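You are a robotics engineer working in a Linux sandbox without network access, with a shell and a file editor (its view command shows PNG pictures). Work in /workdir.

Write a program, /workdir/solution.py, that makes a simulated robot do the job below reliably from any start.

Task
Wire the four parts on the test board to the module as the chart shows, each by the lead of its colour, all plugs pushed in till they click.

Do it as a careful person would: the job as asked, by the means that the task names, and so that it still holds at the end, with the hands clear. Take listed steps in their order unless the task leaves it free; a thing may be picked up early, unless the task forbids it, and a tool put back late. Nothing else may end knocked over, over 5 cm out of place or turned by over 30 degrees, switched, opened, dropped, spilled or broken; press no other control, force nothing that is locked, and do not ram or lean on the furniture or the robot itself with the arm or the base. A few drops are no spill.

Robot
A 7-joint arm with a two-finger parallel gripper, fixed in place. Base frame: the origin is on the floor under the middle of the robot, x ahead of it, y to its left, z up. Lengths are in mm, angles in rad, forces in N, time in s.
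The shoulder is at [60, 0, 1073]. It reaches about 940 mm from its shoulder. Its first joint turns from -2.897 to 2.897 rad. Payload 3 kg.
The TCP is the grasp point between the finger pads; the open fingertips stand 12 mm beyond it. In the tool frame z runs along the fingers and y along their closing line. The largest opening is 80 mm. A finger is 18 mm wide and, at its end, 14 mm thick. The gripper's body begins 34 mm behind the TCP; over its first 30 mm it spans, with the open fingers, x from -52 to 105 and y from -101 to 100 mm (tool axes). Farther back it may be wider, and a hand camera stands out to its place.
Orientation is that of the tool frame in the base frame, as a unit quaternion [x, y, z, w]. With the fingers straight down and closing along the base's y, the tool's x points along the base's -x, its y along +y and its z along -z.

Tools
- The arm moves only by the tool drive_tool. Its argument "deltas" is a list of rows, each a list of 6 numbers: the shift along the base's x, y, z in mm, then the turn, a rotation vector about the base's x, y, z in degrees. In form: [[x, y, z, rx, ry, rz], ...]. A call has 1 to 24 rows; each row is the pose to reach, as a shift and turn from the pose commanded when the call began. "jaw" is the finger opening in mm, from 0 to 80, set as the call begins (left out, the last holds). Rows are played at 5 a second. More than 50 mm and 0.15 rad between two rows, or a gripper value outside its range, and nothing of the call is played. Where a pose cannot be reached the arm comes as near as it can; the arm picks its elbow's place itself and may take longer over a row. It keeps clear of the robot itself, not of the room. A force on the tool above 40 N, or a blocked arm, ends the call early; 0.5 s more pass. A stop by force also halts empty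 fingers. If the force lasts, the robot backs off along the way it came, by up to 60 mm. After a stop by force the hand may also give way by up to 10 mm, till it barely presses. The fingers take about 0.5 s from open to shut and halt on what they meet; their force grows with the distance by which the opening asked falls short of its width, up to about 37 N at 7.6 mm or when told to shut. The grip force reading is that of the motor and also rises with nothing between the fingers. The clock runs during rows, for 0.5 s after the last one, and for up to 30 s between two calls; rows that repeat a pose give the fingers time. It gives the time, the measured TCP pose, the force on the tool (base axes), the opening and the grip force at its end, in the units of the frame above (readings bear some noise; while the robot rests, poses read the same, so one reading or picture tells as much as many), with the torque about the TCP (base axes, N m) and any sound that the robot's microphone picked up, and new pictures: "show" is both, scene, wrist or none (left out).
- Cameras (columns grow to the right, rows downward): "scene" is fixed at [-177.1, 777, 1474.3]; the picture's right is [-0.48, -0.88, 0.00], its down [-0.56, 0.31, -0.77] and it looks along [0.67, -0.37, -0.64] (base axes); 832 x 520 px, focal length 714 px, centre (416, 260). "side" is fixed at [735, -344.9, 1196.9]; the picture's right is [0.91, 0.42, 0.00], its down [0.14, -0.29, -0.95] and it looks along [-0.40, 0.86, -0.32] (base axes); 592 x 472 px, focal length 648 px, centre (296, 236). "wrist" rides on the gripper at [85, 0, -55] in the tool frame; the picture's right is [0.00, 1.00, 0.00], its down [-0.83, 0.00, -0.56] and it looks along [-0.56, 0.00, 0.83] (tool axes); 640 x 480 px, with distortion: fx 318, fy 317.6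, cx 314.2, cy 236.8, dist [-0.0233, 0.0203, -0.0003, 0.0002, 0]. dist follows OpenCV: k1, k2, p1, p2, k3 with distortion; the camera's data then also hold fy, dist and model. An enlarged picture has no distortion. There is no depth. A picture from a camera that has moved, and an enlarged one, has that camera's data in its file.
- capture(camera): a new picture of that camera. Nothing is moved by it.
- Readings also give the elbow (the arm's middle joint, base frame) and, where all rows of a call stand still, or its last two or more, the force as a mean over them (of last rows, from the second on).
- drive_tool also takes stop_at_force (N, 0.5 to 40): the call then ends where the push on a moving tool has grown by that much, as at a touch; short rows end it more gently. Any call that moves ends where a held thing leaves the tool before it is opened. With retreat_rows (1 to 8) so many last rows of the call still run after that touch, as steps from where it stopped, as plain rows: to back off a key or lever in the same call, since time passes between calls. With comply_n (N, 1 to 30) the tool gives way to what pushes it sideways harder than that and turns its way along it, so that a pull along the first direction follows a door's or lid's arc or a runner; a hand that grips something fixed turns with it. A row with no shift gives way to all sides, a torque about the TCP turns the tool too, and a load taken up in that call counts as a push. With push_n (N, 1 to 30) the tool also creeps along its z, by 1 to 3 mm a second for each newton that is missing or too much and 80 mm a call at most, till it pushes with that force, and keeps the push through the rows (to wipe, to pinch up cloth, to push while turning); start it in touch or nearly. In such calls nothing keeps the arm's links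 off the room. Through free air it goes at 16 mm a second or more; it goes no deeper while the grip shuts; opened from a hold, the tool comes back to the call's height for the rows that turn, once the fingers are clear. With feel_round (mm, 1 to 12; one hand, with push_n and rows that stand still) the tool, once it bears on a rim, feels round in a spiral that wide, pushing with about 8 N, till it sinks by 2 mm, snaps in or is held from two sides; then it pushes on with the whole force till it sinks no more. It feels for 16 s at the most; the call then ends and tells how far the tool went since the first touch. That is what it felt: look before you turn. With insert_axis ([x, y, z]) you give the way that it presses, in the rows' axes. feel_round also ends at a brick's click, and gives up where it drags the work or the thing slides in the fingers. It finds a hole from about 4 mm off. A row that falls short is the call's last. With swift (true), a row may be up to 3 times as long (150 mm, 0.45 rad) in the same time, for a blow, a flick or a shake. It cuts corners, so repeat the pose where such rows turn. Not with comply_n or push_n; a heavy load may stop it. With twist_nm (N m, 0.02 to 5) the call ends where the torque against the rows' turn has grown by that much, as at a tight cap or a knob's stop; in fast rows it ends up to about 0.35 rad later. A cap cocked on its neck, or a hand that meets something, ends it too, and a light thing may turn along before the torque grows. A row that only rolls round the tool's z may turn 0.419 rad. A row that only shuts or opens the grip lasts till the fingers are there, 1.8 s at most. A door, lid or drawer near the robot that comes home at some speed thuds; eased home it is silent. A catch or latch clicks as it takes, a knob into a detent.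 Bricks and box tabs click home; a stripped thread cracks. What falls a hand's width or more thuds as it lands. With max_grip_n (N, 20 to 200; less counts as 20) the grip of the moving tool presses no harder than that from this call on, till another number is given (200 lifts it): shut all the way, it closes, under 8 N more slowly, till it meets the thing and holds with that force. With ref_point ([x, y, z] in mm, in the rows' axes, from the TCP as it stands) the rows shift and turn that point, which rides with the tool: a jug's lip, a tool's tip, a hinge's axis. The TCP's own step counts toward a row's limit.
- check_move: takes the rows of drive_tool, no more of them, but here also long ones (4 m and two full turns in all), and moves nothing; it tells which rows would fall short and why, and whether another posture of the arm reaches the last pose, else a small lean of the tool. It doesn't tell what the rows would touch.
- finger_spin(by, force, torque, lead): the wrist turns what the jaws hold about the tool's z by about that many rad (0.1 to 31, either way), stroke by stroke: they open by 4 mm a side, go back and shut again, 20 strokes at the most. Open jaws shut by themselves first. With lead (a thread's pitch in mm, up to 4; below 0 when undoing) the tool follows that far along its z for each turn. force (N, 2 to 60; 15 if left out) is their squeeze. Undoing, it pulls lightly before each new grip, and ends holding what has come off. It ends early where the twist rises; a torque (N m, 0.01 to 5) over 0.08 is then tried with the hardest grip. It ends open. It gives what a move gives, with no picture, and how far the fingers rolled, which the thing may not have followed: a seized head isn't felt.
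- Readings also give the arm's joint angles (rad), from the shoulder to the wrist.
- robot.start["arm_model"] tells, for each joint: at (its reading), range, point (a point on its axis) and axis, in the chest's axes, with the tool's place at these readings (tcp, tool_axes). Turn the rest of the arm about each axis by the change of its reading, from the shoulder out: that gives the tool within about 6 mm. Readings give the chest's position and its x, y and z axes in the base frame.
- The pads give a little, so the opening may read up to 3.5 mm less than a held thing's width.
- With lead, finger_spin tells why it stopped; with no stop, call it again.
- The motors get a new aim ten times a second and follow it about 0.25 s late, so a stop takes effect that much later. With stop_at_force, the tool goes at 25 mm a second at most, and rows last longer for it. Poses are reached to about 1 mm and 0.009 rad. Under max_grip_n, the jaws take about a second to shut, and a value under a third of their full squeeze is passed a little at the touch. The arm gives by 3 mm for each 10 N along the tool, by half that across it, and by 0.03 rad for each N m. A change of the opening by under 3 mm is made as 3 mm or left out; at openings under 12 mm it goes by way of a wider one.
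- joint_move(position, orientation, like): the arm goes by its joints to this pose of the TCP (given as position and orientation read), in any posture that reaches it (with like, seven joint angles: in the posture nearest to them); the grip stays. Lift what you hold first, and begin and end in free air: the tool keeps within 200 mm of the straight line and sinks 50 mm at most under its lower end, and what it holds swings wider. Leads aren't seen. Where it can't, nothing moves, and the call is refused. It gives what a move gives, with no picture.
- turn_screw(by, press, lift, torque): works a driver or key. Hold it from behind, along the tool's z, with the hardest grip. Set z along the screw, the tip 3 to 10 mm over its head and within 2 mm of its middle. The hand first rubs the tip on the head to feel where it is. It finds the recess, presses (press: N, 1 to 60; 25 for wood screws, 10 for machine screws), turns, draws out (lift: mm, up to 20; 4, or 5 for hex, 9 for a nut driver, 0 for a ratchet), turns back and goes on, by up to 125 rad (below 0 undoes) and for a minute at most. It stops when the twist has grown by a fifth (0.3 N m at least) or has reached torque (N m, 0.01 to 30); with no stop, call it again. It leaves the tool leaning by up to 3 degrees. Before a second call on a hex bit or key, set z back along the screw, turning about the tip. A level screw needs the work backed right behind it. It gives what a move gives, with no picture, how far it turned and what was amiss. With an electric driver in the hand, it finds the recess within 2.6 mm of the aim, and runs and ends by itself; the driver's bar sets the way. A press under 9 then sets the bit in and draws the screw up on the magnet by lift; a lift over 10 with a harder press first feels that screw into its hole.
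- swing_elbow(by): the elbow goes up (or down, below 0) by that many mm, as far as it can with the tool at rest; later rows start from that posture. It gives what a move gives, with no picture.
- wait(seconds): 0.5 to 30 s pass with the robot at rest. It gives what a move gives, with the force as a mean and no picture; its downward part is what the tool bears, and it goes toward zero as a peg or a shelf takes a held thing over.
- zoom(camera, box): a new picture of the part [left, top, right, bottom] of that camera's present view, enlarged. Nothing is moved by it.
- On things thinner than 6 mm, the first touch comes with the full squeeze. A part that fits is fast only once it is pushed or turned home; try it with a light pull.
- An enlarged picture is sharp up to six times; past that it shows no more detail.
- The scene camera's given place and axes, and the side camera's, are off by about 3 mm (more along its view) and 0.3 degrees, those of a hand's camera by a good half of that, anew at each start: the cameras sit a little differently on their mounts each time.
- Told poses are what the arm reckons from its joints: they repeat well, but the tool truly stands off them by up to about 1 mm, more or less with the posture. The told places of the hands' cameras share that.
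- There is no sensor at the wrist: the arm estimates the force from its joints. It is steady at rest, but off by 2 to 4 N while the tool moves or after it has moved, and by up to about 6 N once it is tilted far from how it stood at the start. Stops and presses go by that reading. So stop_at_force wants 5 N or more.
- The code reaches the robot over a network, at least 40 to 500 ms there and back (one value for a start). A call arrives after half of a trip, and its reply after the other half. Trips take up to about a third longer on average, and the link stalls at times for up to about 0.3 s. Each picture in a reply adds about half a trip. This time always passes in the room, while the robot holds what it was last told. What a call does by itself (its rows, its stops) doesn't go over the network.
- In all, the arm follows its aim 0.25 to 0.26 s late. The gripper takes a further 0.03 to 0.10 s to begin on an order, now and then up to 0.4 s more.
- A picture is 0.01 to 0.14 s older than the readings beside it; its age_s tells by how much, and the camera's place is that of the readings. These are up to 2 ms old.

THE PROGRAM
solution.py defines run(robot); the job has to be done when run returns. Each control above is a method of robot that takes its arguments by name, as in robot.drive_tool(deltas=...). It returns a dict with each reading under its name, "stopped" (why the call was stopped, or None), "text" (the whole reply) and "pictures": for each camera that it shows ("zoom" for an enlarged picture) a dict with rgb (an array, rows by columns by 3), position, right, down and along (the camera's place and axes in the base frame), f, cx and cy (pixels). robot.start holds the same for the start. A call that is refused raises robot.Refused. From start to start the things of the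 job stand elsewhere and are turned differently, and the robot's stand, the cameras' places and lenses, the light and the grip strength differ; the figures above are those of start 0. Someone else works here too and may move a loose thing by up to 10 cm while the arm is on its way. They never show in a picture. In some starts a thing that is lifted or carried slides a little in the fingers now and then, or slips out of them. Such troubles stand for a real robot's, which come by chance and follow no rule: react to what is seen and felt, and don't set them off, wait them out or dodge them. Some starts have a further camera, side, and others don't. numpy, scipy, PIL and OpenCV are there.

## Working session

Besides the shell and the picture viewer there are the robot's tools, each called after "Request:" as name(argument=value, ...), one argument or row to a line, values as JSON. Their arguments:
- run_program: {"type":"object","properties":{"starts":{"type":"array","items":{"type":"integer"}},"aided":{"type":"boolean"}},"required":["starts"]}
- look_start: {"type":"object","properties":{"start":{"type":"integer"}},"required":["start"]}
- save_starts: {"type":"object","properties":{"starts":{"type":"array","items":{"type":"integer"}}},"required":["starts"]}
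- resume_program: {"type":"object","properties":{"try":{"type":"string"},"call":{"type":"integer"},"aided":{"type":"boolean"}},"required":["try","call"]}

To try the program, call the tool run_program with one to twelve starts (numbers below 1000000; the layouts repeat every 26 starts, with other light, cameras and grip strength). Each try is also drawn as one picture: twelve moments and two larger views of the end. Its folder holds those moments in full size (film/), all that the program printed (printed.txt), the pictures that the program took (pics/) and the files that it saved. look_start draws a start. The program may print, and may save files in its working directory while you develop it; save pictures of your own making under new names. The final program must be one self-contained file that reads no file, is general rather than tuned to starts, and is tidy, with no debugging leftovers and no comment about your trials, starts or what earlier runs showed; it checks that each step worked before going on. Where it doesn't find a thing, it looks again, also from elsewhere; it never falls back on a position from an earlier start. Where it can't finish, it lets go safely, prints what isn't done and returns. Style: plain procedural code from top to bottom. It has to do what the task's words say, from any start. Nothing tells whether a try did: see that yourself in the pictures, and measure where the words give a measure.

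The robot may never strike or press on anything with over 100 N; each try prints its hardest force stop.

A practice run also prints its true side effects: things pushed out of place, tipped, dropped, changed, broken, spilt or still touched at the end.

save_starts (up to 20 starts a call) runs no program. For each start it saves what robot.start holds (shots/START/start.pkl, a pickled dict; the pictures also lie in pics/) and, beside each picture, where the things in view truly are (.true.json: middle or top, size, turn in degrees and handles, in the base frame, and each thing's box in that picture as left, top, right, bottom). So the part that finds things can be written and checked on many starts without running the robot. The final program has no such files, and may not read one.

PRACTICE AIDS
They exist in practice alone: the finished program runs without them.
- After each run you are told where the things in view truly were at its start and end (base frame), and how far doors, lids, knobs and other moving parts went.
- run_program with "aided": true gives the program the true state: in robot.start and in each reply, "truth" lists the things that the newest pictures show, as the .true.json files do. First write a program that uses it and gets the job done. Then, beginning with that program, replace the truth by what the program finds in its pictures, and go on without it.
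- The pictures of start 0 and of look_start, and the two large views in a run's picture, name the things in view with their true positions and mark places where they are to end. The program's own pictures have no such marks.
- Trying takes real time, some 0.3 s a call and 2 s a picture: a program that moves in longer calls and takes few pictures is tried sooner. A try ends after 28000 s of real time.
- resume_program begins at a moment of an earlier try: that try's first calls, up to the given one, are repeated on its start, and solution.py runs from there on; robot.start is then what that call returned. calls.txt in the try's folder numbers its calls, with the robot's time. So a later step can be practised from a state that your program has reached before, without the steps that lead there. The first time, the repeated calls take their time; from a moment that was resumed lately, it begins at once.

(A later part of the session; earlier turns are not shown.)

Request:
run_program(
  starts=[156,157,158,159,160,161,162,163,164,165,166,167],
)

```text
start 156: the program ran to its end; ended at 291 s after 210 calls; force stops 0; side effects: none; picture: runs/066_start156/film.png
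truly, at the start (base frame, mm): red lead middle [307.0, 546.0, 744.0]; red plug middle [411.0, 511.0, 747.0], turned -122.0 degrees; red plug middle [384.0, 469.0, 747.0], turned -122.0 degrees; blue lead middle [472.0, 282.0, 744.0]; blue plug middle [377.0, 335.0, 747.0], turned 71.0 degrees; blue plug middle [364.0, 288.0, 747.0], turned 74.0 degrees; yellow lead middle [243.0, 509.0, 744.0]; yellow plug middle [317.0, 429.0, 747.0], turned -152.0 degrees; yellow plug middle [274.0, 404.0, 747.0], turned -150.0 degrees; green lead middle [532.0, 302.0, 743.0]; green plug middle [490.0, 402.0, 747.0], turned 35.0 degrees; green plug middle [449.0, 372.0, 747.0], turned 38.0 degrees
truly, at the end (base frame, mm): red lead middle [312.0, 579.0, 763.0]; red plug middle [291.0, 723.0, 782.0], turned -45.0 degrees; red plug middle [457.0, 557.0, 782.0], turned -45.0 degrees; blue lead middle [426.0, 509.0, 779.0]; blue plug middle [516.0, 498.0, 782.0], turned -45.0 degrees; blue plug middle [362.0, 652.0, 782.0], turned -44.0 degrees; yellow lead middle [439.0, 456.0, 761.0]; yellow plug middle [427.0, 587.0, 782.0], turned -45.0 degrees; yellow plug middle [581.0, 433.0, 782.0], turned -45.0 degrees; green lead middle [520.0, 414.0, 778.0]; green plug middle [652.0, 362.0, 782.0], turned -46.0 degrees; green plug middle [486.0, 528.0, 782.0], turned 135.0 degrees; wiring chart middle [593.0, 806.0, 873.0], turned -37.0 degrees
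Done: all plugs are in their sockets.

start 157: the program ran to its end; ended at 376 s after 209 calls; force stops 0; side effects: none; picture: runs/066_start157/film.png
truly, at the start (base frame, mm): red lead middle [246.0, 537.0, 744.0]; red plug middle [355.0, 537.0, 747.0], turned -104.0 degrees; red plug middle [344.0, 489.0, 747.0], turned -103.0 degrees; blue lead middle [447.0, 274.0, 743.0]; blue plug middle [356.0, 334.0, 747.0], turned 69.0 degrees; blue plug middle [338.0, 288.0, 747.0], turned 69.0 degrees; yellow lead middle [228.0, 517.0, 745.0]; yellow plug middle [295.0, 431.0, 747.0], turned -153.0 degrees; yellow plug middle [251.0, 411.0, 747.0], turned -155.0 degrees; green lead middle [574.0, 326.0, 743.0]; green plug middle [484.0, 392.0, 747.0], turned 75.0 degrees; green plug middle [471.0, 343.0, 747.0], turned 75.0 degrees
truly, at the end (base frame, mm): red lead middle [348.0, 544.0, 762.0]; red plug middle [327.0, 687.0, 782.0], turned -44.0 degrees; red plug middle [492.0, 522.0, 782.0], turned -45.0 degrees; blue lead middle [412.0, 473.0, 768.0]; blue plug middle [551.0, 463.0, 782.0], turned -45.0 degrees; blue plug middle [397.0, 617.0, 782.0], turned -45.0 degrees; yellow lead middle [505.0, 439.0, 765.0]; yellow plug middle [462.0, 552.0, 782.0], turned -45.0 degrees; yellow plug middle [617.0, 397.0, 782.0], turned -45.0 degrees; green lead middle [558.0, 351.0, 770.0]; green plug middle [687.0, 327.0, 782.0], turned -45.0 degrees; green plug middle [522.0, 492.0, 782.0], turned 135.0 degrees; wiring chart middle [737.0, 645.0, 873.0], turned -55.0 degrees
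Done: all plugs are in their sockets.

start 158: the program ran to its end; ended at 380 s after 265 calls; force stops 0; side effects: none; picture: runs/066_start158/film.png
truly, at the start (base frame, mm): red lead middle [387.0, 535.0, 743.0]; red plug middle [483.0, 483.0, 747.0], turned -130.0 degrees; red plug middle [450.0, 445.0, 747.0], turned -132.0 degrees; blue lead middle [481.0, 220.0, 743.0]; blue plug middle [482.0, 329.0, 747.0], turned 13.0 degrees; blue plug middle [433.0, 318.0, 747.0], turned 13.0 degrees; yellow lead middle [299.0, 606.0, 744.0]; yellow plug middle [331.0, 508.0, 747.0], turned -177.0 degrees; yellow plug middle [303.0, 494.0, 747.0], turned -167.0 degrees; green lead middle [623.0, 262.0, 743.0]; green plug middle [598.0, 368.0, 747.0], turned 27.0 degrees; green plug middle [553.0, 346.0, 747.0], turned 27.0 degrees
truly, at the end (base frame, mm): red lead middle [418.0, 547.0, 763.0]; red plug middle [397.0, 687.0, 782.0], turned -45.0 degrees; red plug middle [563.0, 522.0, 782.0], turned -45.0 degrees; blue lead middle [481.0, 475.0, 765.0]; blue plug middle [622.0, 462.0, 782.0], turned -45.0 degrees; blue plug middle [468.0, 617.0, 782.0], turned -45.0 degrees; yellow lead middle [548.0, 410.0, 763.0]; yellow plug middle [533.0, 552.0, 782.0], turned -45.0 degrees; yellow plug middle [687.0, 397.0, 782.0], turned -45.0 degrees; green lead middle [614.0, 349.0, 761.0]; green plug middle [758.0, 327.0, 782.0], turned -45.0 degrees; green plug middle [593.0, 492.0, 782.0], turned -45.0 degrees; wiring chart middle [779.0, 651.0, 873.0], turned -43.0 degrees
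Trying again: the fingers did not get down to the plug
Done: all plugs are in their sockets.

start 159: the program ran to its end; ended at 367 s after 231 calls; force stops 0; side effects: none; picture: runs/066_start159/film.png
truly, at the start (base frame, mm): red lead middle [386.0, 554.0, 743.0]; red plug middle [488.0, 515.0, 747.0], turned -124.0 degrees; red plug middle [460.0, 473.0, 747.0], turned -124.0 degrees; blue lead middle [586.0, 168.0, 743.0]; blue plug middle [539.0, 267.0, 747.0], turned 39.0 degrees; blue plug middle [500.0, 235.0, 747.0], turned 39.0 degrees; yellow lead middle [337.0, 426.0, 743.0]; yellow plug middle [431.0, 371.0, 747.0], turned -134.0 degrees; yellow plug middle [396.0, 335.0, 747.0], turned -134.0 degrees; green lead middle [653.0, 292.0, 743.0]; green plug middle [599.0, 387.0, 747.0], turned 43.0 degrees; green plug middle [562.0, 353.0, 747.0], turned 43.0 degrees
truly, at the end (base frame, mm): red lead middle [453.0, 509.0, 762.0]; red plug middle [433.0, 652.0, 782.0], turned -45.0 degrees; red plug middle [598.0, 486.0, 782.0], turned -45.0 degrees; blue lead middle [519.0, 439.0, 765.0]; blue plug middle [658.0, 427.0, 782.0], turned -45.0 degrees; blue plug middle [503.0, 581.0, 782.0], turned -45.0 degrees; yellow lead middle [581.0, 375.0, 767.0]; yellow plug middle [569.0, 516.0, 782.0], turned -45.0 degrees; yellow plug middle [723.0, 362.0, 782.0], turned -45.0 degrees; green lead middle [661.0, 312.0, 768.0]; green plug middle [793.0, 291.0, 782.0], turned -45.0 degrees; green plug middle [628.0, 457.0, 782.0], turned 136.0 degrees; wiring chart middle [764.0, 718.0, 873.0], turned -42.0 degrees
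Trying again: the fingers did not close on the plug's sides
Trying again: the fingers did not close on the plug's sides
Done: all plugs are in their sockets.

start 160: the program ran to its end; ended at 320 s after 205 calls; force stops 0; side effects: none; picture: runs/066_start160/film.png
truly, at the start (base frame, mm): red lead middle [347.0, 544.0, 744.0]; red plug middle [433.0, 477.0, 747.0], turned -141.0 degrees; red plug middle [394.0, 445.0, 747.0], turned -142.0 degrees; blue lead middle [569.0, 180.0, 743.0]; blue plug middle [492.0, 258.0, 747.0], turned 58.0 degrees; blue plug middle [465.0, 215.0, 747.0], turned 58.0 degrees; yellow lead middle [363.0, 461.0, 743.0]; yellow plug middle [445.0, 389.0, 747.0], turned -147.0 degrees; yellow plug middle [404.0, 360.0, 747.0], turned -145.0 degrees; green lead middle [603.0, 280.0, 743.0]; green plug middle [534.0, 364.0, 747.0], turned 53.0 degrees; green plug middle [504.0, 324.0, 747.0], turned 53.0 degrees
truly, at the end (base frame, mm): red lead middle [384.0, 525.0, 768.0]; red plug middle [362.0, 652.0, 782.0], turned -45.0 degrees; red plug middle [527.0, 487.0, 782.0], turned 135.0 degrees; blue lead middle [448.0, 437.0, 769.0]; blue plug middle [587.0, 427.0, 782.0], turned -45.0 degrees; blue plug middle [432.0, 582.0, 782.0], turned -45.0 degrees; yellow lead middle [509.0, 377.0, 767.0]; yellow plug middle [498.0, 516.0, 782.0], turned -45.0 degrees; yellow plug middle [652.0, 362.0, 782.0], turned -45.0 degrees; green lead middle [590.0, 313.0, 768.0]; green plug middle [723.0, 291.0, 782.0], turned -45.0 degrees; green plug middle [557.0, 457.0, 782.0], turned 135.0 degrees; wiring chart middle [714.0, 711.0, 873.0], turned -44.0 degrees
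Done: all plugs are in their sockets.

start 161: the program ran to its end; ended at 291 s after 207 calls; force stops 0; side effects: none; picture: runs/066_start161/film.png
truly, at the start (base frame, mm): red lead middle [355.0, 525.0, 743.0]; red plug middle [448.0, 469.0, 747.0], turned -135.0 degrees; red plug middle [413.0, 433.0, 747.0], turned -135.0 degrees; blue lead middle [458.0, 197.0, 743.0]; blue plug middle [417.0, 297.0, 747.0], turned 35.0 degrees; blue plug middle [376.0, 269.0, 747.0], turned 35.0 degrees; yellow lead middle [236.0, 464.0, 743.0]; yellow plug middle [335.0, 417.0, 747.0], turned -129.0 degrees; yellow plug middle [303.0, 378.0, 747.0], turned -129.0 degrees; green lead middle [563.0, 314.0, 743.0]; green plug middle [515.0, 412.0, 747.0], turned 40.0 degrees; green plug middle [476.0, 380.0, 747.0], turned 40.0 degrees
truly, at the end (base frame, mm): red lead middle [350.0, 567.0, 765.0]; red plug middle [327.0, 687.0, 782.0], turned -45.0 degrees; red plug middle [492.0, 522.0, 782.0], turned 135.0 degrees; blue lead middle [412.0, 473.0, 770.0]; blue plug middle [551.0, 463.0, 782.0], turned -45.0 degrees; blue plug middle [397.0, 617.0, 782.0], turned -45.0 degrees; yellow lead middle [474.0, 412.0, 768.0]; yellow plug middle [462.0, 552.0, 782.0], turned -45.0 degrees; yellow plug middle [617.0, 397.0, 782.0], turned -45.0 degrees; green lead middle [554.0, 348.0, 768.0]; green plug middle [687.0, 327.0, 782.0], turned -46.0 degrees; green plug middle [522.0, 492.0, 782.0], turned 135.0 degrees; wiring chart middle [694.0, 714.0, 873.0], turned -48.0 degrees
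Done: all plugs are in their sockets.

start 162: the program ran to its end; ended at 327 s after 209 calls; force stops 0; side effects: none; picture: runs/066_start162/film.png
truly, at the start (base frame, mm): red lead middle [340.0, 558.0, 743.0]; red plug middle [431.0, 498.0, 747.0], turned -137.0 degrees; red plug middle [395.0, 464.0, 747.0], turned -137.0 degrees; blue lead middle [586.0, 167.0, 743.0]; blue plug middle [504.0, 239.0, 747.0], turned 62.0 degrees; blue plug middle [481.0, 195.0, 747.0], turned 62.0 degrees; yellow lead middle [338.0, 420.0, 743.0]; yellow plug middle [407.0, 336.0, 747.0], turned -154.0 degrees; yellow plug middle [363.0, 314.0, 747.0], turned -154.0 degrees; green lead middle [610.0, 282.0, 743.0]; green plug middle [550.0, 372.0, 747.0], turned 47.0 degrees; green plug middle [516.0, 336.0, 747.0], turned 47.0 degrees
truly, at the end (base frame, mm): red lead middle [382.0, 517.0, 768.0]; red plug middle [362.0, 652.0, 782.0], turned -45.0 degrees; red plug middle [527.0, 487.0, 782.0], turned 135.0 degrees; blue lead middle [448.0, 437.0, 771.0]; blue plug middle [587.0, 427.0, 782.0], turned -45.0 degrees; blue plug middle [433.0, 581.0, 782.0], turned -45.0 degrees; yellow lead middle [508.0, 377.0, 769.0]; yellow plug middle [498.0, 516.0, 782.0], turned -45.0 degrees; yellow plug middle [652.0, 362.0, 782.0], turned -45.0 degrees; green lead middle [590.0, 313.0, 768.0]; green plug middle [723.0, 291.0, 782.0], turned -45.0 degrees; green plug middle [557.0, 457.0, 782.0], turned 135.0 degrees; wiring chart middle [737.0, 597.0, 873.0], turned -45.0 degrees
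Done: all plugs are in their sockets.

start 163: the program ran to its end; ended at 324 s after 205 calls; force stops 0; side effects: none; picture: runs/066_start163/film.png
truly, at the start (base frame, mm): red lead middle [322.0, 600.0, 743.0]; red plug middle [416.0, 544.0, 747.0], turned -134.0 degrees; red plug middle [382.0, 508.0, 747.0], turned -134.0 degrees; blue lead middle [434.0, 255.0, 743.0]; blue plug middle [437.0, 364.0, 747.0], turned 11.0 degrees; blue plug middle [388.0, 355.0, 747.0], turned 11.0 degrees; yellow lead middle [267.0, 506.0, 743.0]; yellow plug middle [351.0, 437.0, 747.0], turned -143.0 degrees; yellow plug middle [312.0, 407.0, 747.0], turned -143.0 degrees; green lead middle [573.0, 388.0, 743.0]; green plug middle [514.0, 480.0, 747.0], turned 46.0 degrees; green plug middle [479.0, 444.0, 747.0], turned 46.0 degrees
truly, at the end (base frame, mm): red lead middle [347.0, 623.0, 768.0]; red plug middle [327.0, 758.0, 782.0], turned -45.0 degrees; red plug middle [492.0, 593.0, 782.0], turned 135.0 degrees; blue lead middle [412.0, 544.0, 768.0]; blue plug middle [551.0, 533.0, 782.0], turned -45.0 degrees; blue plug middle [397.0, 687.0, 782.0], turned -45.0 degrees; yellow lead middle [473.0, 483.0, 771.0]; yellow plug middle [462.0, 622.0, 782.0], turned -45.0 degrees; yellow plug middle [617.0, 468.0, 782.0], turned -45.0 degrees; green lead middle [554.0, 419.0, 768.0]; green plug middle [687.0, 397.0, 782.0], turned -45.0 degrees; green plug middle [522.0, 563.0, 782.0], turned 135.0 degrees; wiring chart middle [743.0, 738.0, 873.0], turned -51.0 degrees
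Done: all plugs are in their sockets.

start 164: the program ran to its end; ended at 340 s after 206 calls; force stops 0; side effects: none; picture: runs/066_start164/film.png
truly, at the start (base frame, mm): red lead middle [313.0, 557.0, 744.0]; red plug middle [420.0, 537.0, 747.0], turned -116.0 degrees; red plug middle [399.0, 490.0, 747.0], turned -114.0 degrees; blue lead middle [523.0, 266.0, 743.0]; blue plug middle [460.0, 356.0, 747.0], turned 48.0 degrees; blue plug middle [427.0, 318.0, 747.0], turned 48.0 degrees; yellow lead middle [290.0, 567.0, 745.0]; yellow plug middle [344.0, 472.0, 747.0], turned -158.0 degrees; yellow plug middle [298.0, 460.0, 747.0], turned -161.0 degrees; green lead middle [613.0, 342.0, 743.0]; green plug middle [562.0, 438.0, 747.0], turned 41.0 degrees; green plug middle [524.0, 405.0, 747.0], turned 41.0 degrees
truly, at the end (base frame, mm): red lead middle [458.0, 541.0, 776.0]; red plug middle [397.0, 687.0, 782.0], turned -44.0 degrees; red plug middle [563.0, 522.0, 782.0], turned -45.0 degrees; blue lead middle [481.0, 473.0, 771.0]; blue plug middle [622.0, 463.0, 782.0], turned -45.0 degrees; blue plug middle [468.0, 617.0, 782.0], turned -45.0 degrees; yellow lead middle [560.0, 448.0, 776.0]; yellow plug middle [533.0, 552.0, 782.0], turned -45.0 degrees; yellow plug middle [687.0, 398.0, 782.0], turned -45.0 degrees; green lead middle [632.0, 349.0, 767.0]; green plug middle [758.0, 327.0, 782.0], turned -45.0 degrees; green plug middle [592.0, 492.0, 782.0], turned 135.0 degrees; wiring chart middle [804.0, 653.0, 873.0], turned -55.0 degrees
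Done: all plugs are in their sockets.

start 165: the program ran to its end; ended at 338 s after 217 calls; force stops 0; side effects: none; picture: runs/066_start165/film.png
truly, at the start (base frame, mm): red lead middle [252.0, 575.0, 743.0]; red plug middle [355.0, 539.0, 747.0], turned -122.0 degrees; red plug middle [328.0, 497.0, 747.0], turned -122.0 degrees; blue lead middle [507.0, 301.0, 743.0]; blue plug middle [405.0, 338.0, 747.0], turned 83.0 degrees; blue plug middle [399.0, 288.0, 747.0], turned 83.0 degrees; yellow lead middle [247.0, 461.0, 743.0]; yellow plug middle [351.0, 427.0, 747.0], turned -121.0 degrees; yellow plug middle [325.0, 384.0, 747.0], turned -121.0 degrees; green lead middle [483.0, 417.0, 743.0]; green plug middle [419.0, 505.0, 747.0], turned 49.0 degrees; green plug middle [387.0, 467.0, 747.0], turned 49.0 degrees
truly, at the end (base frame, mm): red lead middle [312.0, 580.0, 761.0]; red plug middle [291.0, 723.0, 782.0], turned -45.0 degrees; red plug middle [456.0, 558.0, 782.0], turned -45.0 degrees; blue lead middle [377.0, 508.0, 767.0]; blue plug middle [516.0, 498.0, 782.0], turned -45.0 degrees; blue plug middle [362.0, 652.0, 782.0], turned -45.0 degrees; yellow lead middle [440.0, 447.0, 762.0]; yellow plug middle [427.0, 587.0, 782.0], turned -45.0 degrees; yellow plug middle [581.0, 433.0, 782.0], turned -45.0 degrees; green lead middle [534.0, 389.0, 766.0]; green plug middle [652.0, 362.0, 782.0], turned -45.0 degrees; green plug middle [486.0, 528.0, 782.0], turned 135.0 degrees; wiring chart middle [707.0, 715.0, 873.0], turned -42.0 degrees
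Trying again: the fingers did not get down to the plug
Done: all plugs are in their sockets.

start 166: the program ran to its end; ended at 305 s after 206 calls; force stops 0; side effects: none; picture: runs/066_start166/film.png
truly, at the start (base frame, mm): red lead middle [281.0, 497.0, 743.0]; red plug middle [385.0, 463.0, 747.0], turned -121.0 degrees; red plug middle [359.0, 420.0, 747.0], turned -121.0 degrees; blue lead middle [457.0, 121.0, 743.0]; blue plug middle [427.0, 226.0, 747.0], turned 29.0 degrees; blue plug middle [383.0, 202.0, 747.0], turned 29.0 degrees; yellow lead middle [190.0, 437.0, 743.0]; yellow plug middle [297.0, 418.0, 747.0], turned -113.0 degrees; yellow plug middle [278.0, 372.0, 747.0], turned -113.0 degrees; green lead middle [503.0, 293.0, 743.0]; green plug middle [445.0, 385.0, 747.0], turned 46.0 degrees; green plug middle [410.0, 349.0, 747.0], turned 46.0 degrees
truly, at the end (base frame, mm): red lead middle [347.0, 474.0, 761.0]; red plug middle [326.0, 617.0, 782.0], turned -45.0 degrees; red plug middle [492.0, 451.0, 782.0], turned -45.0 degrees; blue lead middle [412.0, 402.0, 770.0]; blue plug middle [551.0, 392.0, 782.0], turned -45.0 degrees; blue plug middle [397.0, 546.0, 782.0], turned -45.0 degrees; yellow lead middle [476.0, 341.0, 762.0]; yellow plug middle [462.0, 481.0, 782.0], turned -45.0 degrees; yellow plug middle [617.0, 327.0, 782.0], turned -45.0 degrees; green lead middle [554.0, 277.0, 768.0]; green plug middle [687.0, 256.0, 782.0], turned -46.0 degrees; green plug middle [522.0, 422.0, 782.0], turned 135.0 degrees; wiring chart middle [597.0, 679.0, 873.0], turned -40.0 degrees
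Done: all plugs are in their sockets.

start 167: the program ran to its end; ended at 352 s after 218 calls; force stops 0; side effects: none; picture: runs/066_start167/film.png
truly, at the start (base frame, mm): red lead middle [342.0, 618.0, 743.0]; red plug middle [428.0, 551.0, 747.0], turned -141.0 degrees; red plug middle [389.0, 520.0, 747.0], turned -141.0 degrees; blue lead middle [498.0, 366.0, 743.0]; blue plug middle [406.0, 424.0, 747.0], turned 71.0 degrees; blue plug middle [389.0, 377.0, 747.0], turned 71.0 degrees; yellow lead middle [281.0, 554.0, 743.0]; yellow plug middle [365.0, 484.0, 747.0], turned -143.0 degrees; yellow plug middle [325.0, 454.0, 747.0], turned -143.0 degrees; green lead middle [580.0, 410.0, 743.0]; green plug middle [494.0, 483.0, 747.0], turned 74.0 degrees; green plug middle [480.0, 435.0, 747.0], turned 74.0 degrees
truly, at the end (base frame, mm): red lead middle [347.0, 633.0, 767.0]; red plug middle [326.0, 758.0, 782.0], turned -45.0 degrees; red plug middle [492.0, 593.0, 782.0], turned 135.0 degrees; blue lead middle [412.0, 544.0, 769.0]; blue plug middle [551.0, 533.0, 782.0], turned -45.0 degrees; blue plug middle [397.0, 688.0, 782.0], turned -45.0 degrees; yellow lead middle [473.0, 483.0, 767.0]; yellow plug middle [462.0, 623.0, 782.0], turned -45.0 degrees; yellow plug middle [616.0, 468.0, 782.0], turned -45.0 degrees; green lead middle [560.0, 423.0, 769.0]; green plug middle [687.0, 398.0, 782.0], turned -45.0 degrees; green plug middle [522.0, 563.0, 782.0], turned 135.0 degrees; wiring chart middle [670.0, 762.0, 873.0], turned -46.0 degrees
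Trying again: the fingers did not get down to the plug
Done: all plugs are in their sockets.
```

Request:
run_program(
  starts=[168,169,170,171,172,173,174,175,176,177,178,179],
)

```text
start 168: the program ran to its end; ended at 372 s after 203 calls; force stops 0; side effects: none; picture: runs/067_start168/film.png
truly, at the start (base frame, mm): red lead middle [281.0, 610.0, 743.0]; red plug middle [386.0, 578.0, 747.0], turned -120.0 degrees; red plug middle [361.0, 535.0, 747.0], turned -120.0 degrees; blue lead middle [529.0, 324.0, 744.0]; blue plug middle [443.0, 389.0, 747.0], turned 67.0 degrees; blue plug middle [421.0, 344.0, 747.0], turned 66.0 degrees; yellow lead middle [189.0, 522.0, 743.0]; yellow plug middle [295.0, 497.0, 747.0], turned -117.0 degrees; yellow plug middle [273.0, 452.0, 747.0], turned -117.0 degrees; green lead middle [497.0, 401.0, 743.0]; green plug middle [465.0, 505.0, 747.0], turned 30.0 degrees; green plug middle [422.0, 480.0, 747.0], turned 30.0 degrees
truly, at the end (base frame, mm): red lead middle [347.0, 615.0, 761.0]; red plug middle [326.0, 758.0, 782.0], turned -45.0 degrees; red plug middle [492.0, 593.0, 782.0], turned -45.0 degrees; blue lead middle [411.0, 547.0, 762.0]; blue plug middle [551.0, 533.0, 782.0], turned -45.0 degrees; blue plug middle [397.0, 688.0, 782.0], turned -45.0 degrees; yellow lead middle [475.0, 482.0, 764.0]; yellow plug middle [462.0, 623.0, 782.0], turned -45.0 degrees; yellow plug middle [616.0, 468.0, 782.0], turned -45.0 degrees; green lead middle [545.0, 419.0, 762.0]; green plug middle [687.0, 398.0, 782.0], turned -45.0 degrees; green plug middle [522.0, 563.0, 782.0], turned -45.0 degrees; wiring chart middle [781.0, 678.0, 873.0], turned -54.0 degrees
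Done: all plugs are in their sockets.

start 169: the program ran to its end; ended at 308 s after 205 calls; force stops 0; side effects: none; picture: runs/067_start169/film.png
truly, at the start (base frame, mm): red lead middle [393.0, 590.0, 743.0]; red plug middle [474.0, 517.0, 747.0], turned -145.0 degrees; red plug middle [433.0, 489.0, 747.0], turned -145.0 degrees; blue lead middle [635.0, 236.0, 743.0]; blue plug middle [556.0, 312.0, 747.0], turned 59.0 degrees; blue plug middle [531.0, 269.0, 747.0], turned 59.0 degrees; yellow lead middle [333.0, 431.0, 743.0]; yellow plug middle [419.0, 364.0, 747.0], turned -141.0 degrees; yellow plug middle [380.0, 333.0, 747.0], turned -141.0 degrees; green lead middle [577.0, 361.0, 743.0]; green plug middle [516.0, 450.0, 747.0], turned 44.0 degrees; green plug middle [480.0, 416.0, 747.0], turned 44.0 degrees
truly, at the end (base frame, mm): red lead middle [427.0, 572.0, 767.0]; red plug middle [397.0, 687.0, 782.0], turned -44.0 degrees; red plug middle [563.0, 522.0, 782.0], turned -45.0 degrees; blue lead middle [484.0, 473.0, 765.0]; blue plug middle [622.0, 463.0, 782.0], turned -45.0 degrees; blue plug middle [468.0, 617.0, 782.0], turned -45.0 degrees; yellow lead middle [545.0, 411.0, 767.0]; yellow plug middle [533.0, 552.0, 782.0], turned -45.0 degrees; yellow plug middle [687.0, 398.0, 782.0], turned -45.0 degrees; green lead middle [626.0, 348.0, 768.0]; green plug middle [758.0, 327.0, 782.0], turned -45.0 degrees; green plug middle [592.0, 492.0, 782.0], turned 135.0 degrees; wiring chart middle [806.0, 636.0, 873.0], turned -42.0 degrees
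Done: all plugs are in their sockets.

start 170: the program ran to its end; ended at 300 s after 208 calls; force stops 0; side effects: none; picture: runs/067_start170/film.png
truly, at the start (base frame, mm): red lead middle [260.0, 649.0, 743.0]; red plug middle [342.0, 577.0, 747.0], turned -145.0 degrees; red plug middle [301.0, 548.0, 747.0], turned -145.0 degrees; blue lead middle [450.0, 270.0, 743.0]; blue plug middle [368.0, 342.0, 747.0], turned 62.0 degrees; blue plug middle [344.0, 298.0, 747.0], turned 62.0 degrees; yellow lead middle [171.0, 582.0, 743.0]; yellow plug middle [253.0, 510.0, 747.0], turned -145.0 degrees; yellow plug middle [212.0, 481.0, 747.0], turned -145.0 degrees; green lead middle [439.0, 413.0, 743.0]; green plug middle [402.0, 515.0, 747.0], turned 34.0 degrees; green plug middle [360.0, 487.0, 747.0], turned 34.0 degrees
truly, at the end (base frame, mm): red lead middle [316.0, 586.0, 764.0]; red plug middle [291.0, 723.0, 782.0], turned -44.0 degrees; red plug middle [456.0, 558.0, 782.0], turned -45.0 degrees; blue lead middle [375.0, 511.0, 764.0]; blue plug middle [516.0, 498.0, 782.0], turned -45.0 degrees; blue plug middle [362.0, 652.0, 782.0], turned -45.0 degrees; yellow lead middle [467.0, 456.0, 768.0]; yellow plug middle [427.0, 587.0, 782.0], turned -45.0 degrees; yellow plug middle [581.0, 433.0, 782.0], turned -45.0 degrees; green lead middle [509.0, 383.0, 761.0]; green plug middle [652.0, 362.0, 782.0], turned -46.0 degrees; green plug middle [486.0, 528.0, 782.0], turned -45.0 degrees
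Done: all plugs are in their sockets.

start 171: the program ran to its end; ended at 323 s after 204 calls; force stops 0; side effects: none; picture: runs/067_start171/film.png
truly, at the start (base frame, mm): red lead middle [276.0, 556.0, 743.0]; red plug middle [367.0, 490.0, 747.0], turned -147.0 degrees; red plug middle [324.0, 463.0, 747.0], turned -147.0 degrees; blue lead middle [485.0, 191.0, 743.0]; blue plug middle [406.0, 265.0, 747.0], turned 59.0 degrees; blue plug middle [381.0, 223.0, 747.0], turned 61.0 degrees; yellow lead middle [221.0, 354.0, 743.0]; yellow plug middle [330.0, 354.0, 747.0], turned -104.0 degrees; yellow plug middle [318.0, 305.0, 747.0], turned -104.0 degrees; green lead middle [505.0, 278.0, 743.0]; green plug middle [441.0, 363.0, 747.0], turned 46.0 degrees; green plug middle [408.0, 328.0, 747.0], turned 52.0 degrees
truly, at the end (base frame, mm): red lead middle [352.0, 473.0, 762.0]; red plug middle [327.0, 617.0, 782.0], turned -45.0 degrees; red plug middle [492.0, 451.0, 782.0], turned -45.0 degrees; blue lead middle [412.0, 402.0, 769.0]; blue plug middle [552.0, 392.0, 782.0], turned -45.0 degrees; blue plug middle [397.0, 546.0, 782.0], turned -45.0 degrees; yellow lead middle [476.0, 340.0, 762.0]; yellow plug middle [463.0, 481.0, 782.0], turned -45.0 degrees; yellow plug middle [617.0, 327.0, 782.0], turned -45.0 degrees; green lead middle [553.0, 277.0, 768.0]; green plug middle [687.0, 256.0, 782.0], turned -45.0 degrees; green plug middle [522.0, 421.0, 782.0], turned 135.0 degrees; wiring chart middle [642.0, 658.0, 873.0], turned -54.0 degrees
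Done: all plugs are in their sockets.

start 172: the program ran to its end; ended at 287 s after 203 calls; force stops 0; side effects: none; picture: runs/067_start172/film.png
truly, at the start (base frame, mm): red lead middle [413.0, 561.0, 743.0]; red plug middle [487.0, 480.0, 747.0], turned -151.0 degrees; red plug middle [443.0, 455.0, 747.0], turned -151.0 degrees; blue lead middle [567.0, 260.0, 743.0]; blue plug middle [483.0, 330.0, 747.0], turned 63.0 degrees; blue plug middle [461.0, 286.0, 747.0], turned 63.0 degrees; yellow lead middle [289.0, 376.0, 743.0]; yellow plug middle [398.0, 373.0, 747.0], turned -105.0 degrees; yellow plug middle [385.0, 324.0, 747.0], turned -105.0 degrees; green lead middle [628.0, 351.0, 743.0]; green plug middle [558.0, 435.0, 747.0], turned 53.0 degrees; green plug middle [528.0, 395.0, 747.0], turned 53.0 degrees
truly, at the end (base frame, mm): red lead middle [458.0, 531.0, 769.0]; red plug middle [433.0, 652.0, 782.0], turned -45.0 degrees; red plug middle [598.0, 486.0, 782.0], turned -45.0 degrees; blue lead middle [519.0, 439.0, 764.0]; blue plug middle [658.0, 427.0, 782.0], turned -45.0 degrees; blue plug middle [503.0, 581.0, 782.0], turned -45.0 degrees; yellow lead middle [581.0, 375.0, 766.0]; yellow plug middle [568.0, 516.0, 782.0], turned -45.0 degrees; yellow plug middle [723.0, 362.0, 782.0], turned -45.0 degrees; green lead middle [676.0, 320.0, 765.0]; green plug middle [794.0, 291.0, 782.0], turned -45.0 degrees; green plug middle [628.0, 457.0, 782.0], turned 135.0 degrees; wiring chart middle [867.0, 591.0, 873.0], turned -43.0 degrees
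Done: all plugs are in their sockets.

start 173: the program ran to its end; ended at 310 s after 208 calls; force stops 0; side effects: none; picture: runs/067_start173/film.png
truly, at the start (base frame, mm): red lead middle [279.0, 513.0, 743.0]; red plug middle [362.0, 442.0, 747.0], turned -144.0 degrees; red plug middle [321.0, 413.0, 747.0], turned -144.0 degrees; blue lead middle [475.0, 237.0, 745.0]; blue plug middle [392.0, 304.0, 747.0], turned 64.0 degrees; blue plug middle [366.0, 260.0, 747.0], turned 64.0 degrees; yellow lead middle [210.0, 416.0, 743.0]; yellow plug middle [304.0, 361.0, 747.0], turned -134.0 degrees; yellow plug middle [269.0, 325.0, 747.0], turned -134.0 degrees; green lead middle [518.0, 271.0, 743.0]; green plug middle [475.0, 372.0, 747.0], turned 36.0 degrees; green plug middle [436.0, 341.0, 747.0], turned 37.0 degrees
truly, at the end (base frame, mm): red lead middle [347.0, 480.0, 768.0]; red plug middle [327.0, 617.0, 782.0], turned -45.0 degrees; red plug middle [492.0, 451.0, 782.0], turned 135.0 degrees; blue lead middle [412.0, 403.0, 768.0]; blue plug middle [552.0, 392.0, 782.0], turned -45.0 degrees; blue plug middle [397.0, 546.0, 782.0], turned -45.0 degrees; yellow lead middle [473.0, 341.0, 770.0]; yellow plug middle [463.0, 481.0, 782.0], turned -45.0 degrees; yellow plug middle [617.0, 327.0, 782.0], turned -45.0 degrees; green lead middle [554.0, 276.0, 766.0]; green plug middle [687.0, 256.0, 782.0], turned -45.0 degrees; green plug middle [522.0, 421.0, 782.0], turned 135.0 degrees; wiring chart middle [598.0, 696.0, 873.0], turned -42.0 degrees
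Done: all plugs are in their sockets.

start 174: the program ran to its end; ended at 483 s after 254 calls; force stops 0; side effects: none; picture: runs/067_start174/film.png
truly, at the start (base frame, mm): red lead middle [317.0, 524.0, 745.0]; red plug middle [418.0, 496.0, 747.0], turned -111.0 degrees; red plug middle [400.0, 449.0, 747.0], turned -111.0 degrees; blue lead middle [479.0, 238.0, 743.0]; blue plug middle [397.0, 310.0, 747.0], turned 61.0 degrees; blue plug middle [373.0, 266.0, 747.0], turned 61.0 degrees; yellow lead middle [244.0, 542.0, 743.0]; yellow plug middle [323.0, 466.0, 747.0], turned -147.0 degrees; yellow plug middle [280.0, 439.0, 747.0], turned -147.0 degrees; green lead middle [571.0, 306.0, 743.0]; green plug middle [524.0, 405.0, 747.0], turned 39.0 degrees; green plug middle [485.0, 373.0, 747.0], turned 39.0 degrees
truly, at the end (base frame, mm): red lead middle [347.0, 546.0, 761.0]; red plug middle [327.0, 687.0, 782.0], turned -45.0 degrees; red plug middle [492.0, 522.0, 782.0], turned -45.0 degrees; blue lead middle [412.0, 472.0, 769.0]; blue plug middle [552.0, 462.0, 782.0], turned -45.0 degrees; blue plug middle [397.0, 616.0, 782.0], turned -44.0 degrees; yellow lead middle [476.0, 411.0, 763.0]; yellow plug middle [462.0, 552.0, 782.0], turned -45.0 degrees; yellow plug middle [617.0, 397.0, 782.0], turned -45.0 degrees; green lead middle [553.0, 348.0, 768.0]; green plug middle [687.0, 327.0, 782.0], turned -46.0 degrees; green plug middle [522.0, 492.0, 782.0], turned 135.0 degrees; wiring chart middle [737.0, 631.0, 873.0], turned -50.0 degrees
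Trying again: the fingers did not get down to the plug
Done: all plugs are in their sockets.

start 175: the program ran to its end; ended at 323 s after 203 calls; force stops 0; side effects: none; picture: runs/067_start175/film.png
truly, at the start (base frame, mm): red lead middle [314.0, 671.0, 743.0]; red plug middle [392.0, 595.0, 747.0], turned -147.0 degrees; red plug middle [350.0, 568.0, 747.0], turned -147.0 degrees; blue lead middle [485.0, 368.0, 743.0]; blue plug middle [413.0, 450.0, 747.0], turned 53.0 degrees; blue plug middle [384.0, 408.0, 747.0], turned 54.0 degrees; yellow lead middle [245.0, 586.0, 743.0]; yellow plug middle [325.0, 512.0, 747.0], turned -146.0 degrees; yellow plug middle [283.0, 484.0, 747.0], turned -146.0 degrees; green lead middle [515.0, 381.0, 745.0]; green plug middle [498.0, 487.0, 747.0], turned 20.0 degrees; green plug middle [452.0, 472.0, 747.0], turned 24.0 degrees
truly, at the end (base frame, mm): red lead middle [354.0, 640.0, 768.0]; red plug middle [326.0, 758.0, 782.0], turned -45.0 degrees; red plug middle [492.0, 593.0, 782.0], turned -45.0 degrees; blue lead middle [411.0, 547.0, 762.0]; blue plug middle [551.0, 533.0, 782.0], turned -45.0 degrees; blue plug middle [397.0, 688.0, 782.0], turned -45.0 degrees; yellow lead middle [475.0, 482.0, 764.0]; yellow plug middle [462.0, 623.0, 782.0], turned -45.0 degrees; yellow plug middle [616.0, 468.0, 782.0], turned -45.0 degrees; green lead middle [545.0, 419.0, 761.0]; green plug middle [687.0, 398.0, 782.0], turned -45.0 degrees; green plug middle [522.0, 563.0, 782.0], turned -45.0 degrees; wiring chart middle [620.0, 802.0, 873.0], turned -41.0 degrees
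Done: all plugs are in their sockets.

start 176: the program ran to its end; ended at 320 s after 204 calls; force stops 0; side effects: none; picture: runs/067_start176/film.png
truly, at the start (base frame, mm): red lead middle [373.0, 521.0, 743.0]; red plug middle [455.0, 449.0, 747.0], turned -144.0 degrees; red plug middle [415.0, 420.0, 747.0], turned -144.0 degrees; blue lead middle [557.0, 169.0, 743.0]; blue plug middle [488.0, 253.0, 747.0], turned 52.0 degrees; blue plug middle [457.0, 213.0, 747.0], turned 52.0 degrees; yellow lead middle [404.0, 396.0, 743.0]; yellow plug middle [506.0, 392.0, 747.0], turned -160.0 degrees; yellow plug middle [459.0, 375.0, 747.0], turned -160.0 degrees; green lead middle [640.0, 263.0, 743.0]; green plug middle [574.0, 354.0, 747.0], turned 57.0 degrees; green plug middle [547.0, 312.0, 747.0], turned 57.0 degrees
truly, at the end (base frame, mm): red lead middle [417.0, 475.0, 763.0]; red plug middle [397.0, 617.0, 782.0], turned -45.0 degrees; red plug middle [563.0, 451.0, 782.0], turned -45.0 degrees; blue lead middle [484.0, 402.0, 769.0]; blue plug middle [622.0, 392.0, 782.0], turned -45.0 degrees; blue plug middle [468.0, 546.0, 782.0], turned -45.0 degrees; yellow lead middle [567.0, 333.0, 763.0]; yellow plug middle [533.0, 481.0, 782.0], turned -45.0 degrees; yellow plug middle [687.0, 327.0, 782.0], turned -45.0 degrees; green lead middle [628.0, 277.0, 767.0]; green plug middle [758.0, 256.0, 782.0], turned -45.0 degrees; green plug middle [593.0, 421.0, 782.0], turned 135.0 degrees; wiring chart middle [789.0, 606.0, 873.0], turned -40.0 degrees
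Done: all plugs are in their sockets.

start 177: the program ran to its end; ended at 304 s after 225 calls; force stops 3, the hardest at 40 N; side effects: none; picture: runs/067_start177/film.png
truly, at the start (base frame, mm): red lead middle [236.0, 561.0, 744.0]; red plug middle [338.0, 518.0, 747.0], turned -124.0 degrees; red plug middle [306.0, 479.0, 747.0], turned -127.0 degrees; blue lead middle [295.0, 221.0, 743.0]; blue plug middle [289.0, 330.0, 747.0], turned 16.0 degrees; blue plug middle [241.0, 316.0, 747.0], turned 16.0 degrees; yellow lead middle [203.0, 495.0, 744.0]; yellow plug middle [280.0, 419.0, 747.0], turned -146.0 degrees; yellow plug middle [239.0, 392.0, 747.0], turned -148.0 degrees; green lead middle [407.0, 338.0, 743.0]; green plug middle [396.0, 446.0, 747.0], turned 19.0 degrees; green plug middle [349.0, 430.0, 747.0], turned 19.0 degrees
truly, at the end (base frame, mm): red lead middle [293.0, 542.0, 770.0]; red plug middle [256.0, 687.0, 782.0], turned -44.0 degrees; red plug middle [421.0, 522.0, 782.0], turned -45.0 degrees; blue lead middle [338.0, 474.0, 775.0]; blue plug middle [480.0, 463.0, 782.0], turned -45.0 degrees; blue plug middle [326.0, 617.0, 782.0], turned -45.0 degrees; yellow lead middle [396.0, 442.0, 773.0]; yellow plug middle [392.0, 552.0, 782.0], turned -45.0 degrees; yellow plug middle [546.0, 398.0, 782.0], turned -46.0 degrees; green lead middle [473.0, 349.0, 762.0]; green plug middle [617.0, 327.0, 782.0], turned -45.0 degrees; green plug middle [451.0, 492.0, 782.0], turned -45.0 degrees; wiring chart middle [596.0, 746.0, 873.0], turned -48.0 degrees
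Trying again: the fingers did not get down to the plug
Done: all plugs are in their sockets.

start 178: the program ran to its end; ended at 318 s after 220 calls; force stops 0; side effects: none; picture: runs/067_start178/film.png
truly, at the start (base frame, mm): red lead middle [374.0, 609.0, 743.0]; red plug middle [463.0, 546.0, 747.0], turned -139.0 degrees; red plug middle [426.0, 512.0, 747.0], turned -139.0 degrees; blue lead middle [537.0, 263.0, 743.0]; blue plug middle [465.0, 344.0, 747.0], turned 54.0 degrees; blue plug middle [436.0, 304.0, 747.0], turned 54.0 degrees; yellow lead middle [341.0, 467.0, 743.0]; yellow plug middle [415.0, 387.0, 747.0], turned -150.0 degrees; yellow plug middle [372.0, 363.0, 747.0], turned -150.0 degrees; green lead middle [613.0, 351.0, 743.0]; green plug middle [533.0, 429.0, 747.0], turned 67.0 degrees; green plug middle [513.0, 382.0, 747.0], turned 67.0 degrees
truly, at the end (base frame, mm): red lead middle [393.0, 591.0, 767.0]; red plug middle [527.0, 557.0, 782.0], turned -45.0 degrees; red plug middle [362.0, 723.0, 782.0], turned -45.0 degrees; blue lead middle [445.0, 511.0, 769.0]; blue plug middle [587.0, 498.0, 782.0], turned -45.0 degrees; blue plug middle [432.0, 652.0, 782.0], turned -45.0 degrees; yellow lead middle [510.0, 446.0, 766.0]; yellow plug middle [498.0, 587.0, 782.0], turned -45.0 degrees; yellow plug middle [652.0, 433.0, 782.0], turned -45.0 degrees; green lead middle [604.0, 391.0, 766.0]; green plug middle [723.0, 362.0, 782.0], turned -45.0 degrees; green plug middle [557.0, 528.0, 782.0], turned -45.0 degrees; wiring chart middle [758.0, 687.0, 873.0], turned -38.0 degrees
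Done: all plugs are in their sockets.

start 179: the program ran to its end; ended at 369 s after 206 calls; force stops 0; side effects: none; picture: runs/067_start179/film.png
truly, at the start (base frame, mm): red lead middle [445.0, 558.0, 748.0]; red plug middle [517.0, 476.0, 747.0], turned -156.0 degrees; red plug middle [472.0, 456.0, 747.0], turned -156.0 degrees; blue lead middle [586.0, 232.0, 743.0]; blue plug middle [506.0, 307.0, 747.0], turned 60.0 degrees; blue plug middle [481.0, 264.0, 747.0], turned 60.0 degrees; yellow lead middle [320.0, 547.0, 743.0]; yellow plug middle [385.0, 459.0, 747.0], turned -157.0 degrees; yellow plug middle [339.0, 440.0, 747.0], turned -157.0 degrees; green lead middle [642.0, 296.0, 743.0]; green plug middle [572.0, 380.0, 747.0], turned 53.0 degrees; green plug middle [542.0, 340.0, 747.0], turned 53.0 degrees
truly, at the end (base frame, mm): red lead middle [420.0, 562.0, 768.0]; red plug middle [397.0, 688.0, 782.0], turned -45.0 degrees; red plug middle [563.0, 522.0, 782.0], turned 135.0 degrees; blue lead middle [483.0, 473.0, 770.0]; blue plug middle [622.0, 463.0, 782.0], turned -45.0 degrees; blue plug middle [468.0, 617.0, 782.0], turned -45.0 degrees; yellow lead middle [544.0, 413.0, 768.0]; yellow plug middle [533.0, 552.0, 782.0], turned -45.0 degrees; yellow plug middle [687.0, 398.0, 782.0], turned -45.0 degrees; green lead middle [624.0, 349.0, 768.0]; green plug middle [758.0, 327.0, 782.0], turned -45.0 degrees; green plug middle [592.0, 493.0, 782.0], turned 135.0 degrees; wiring chart middle [718.0, 697.0, 873.0], turned -41.0 degrees
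Done: all plugs are in their sockets.
```

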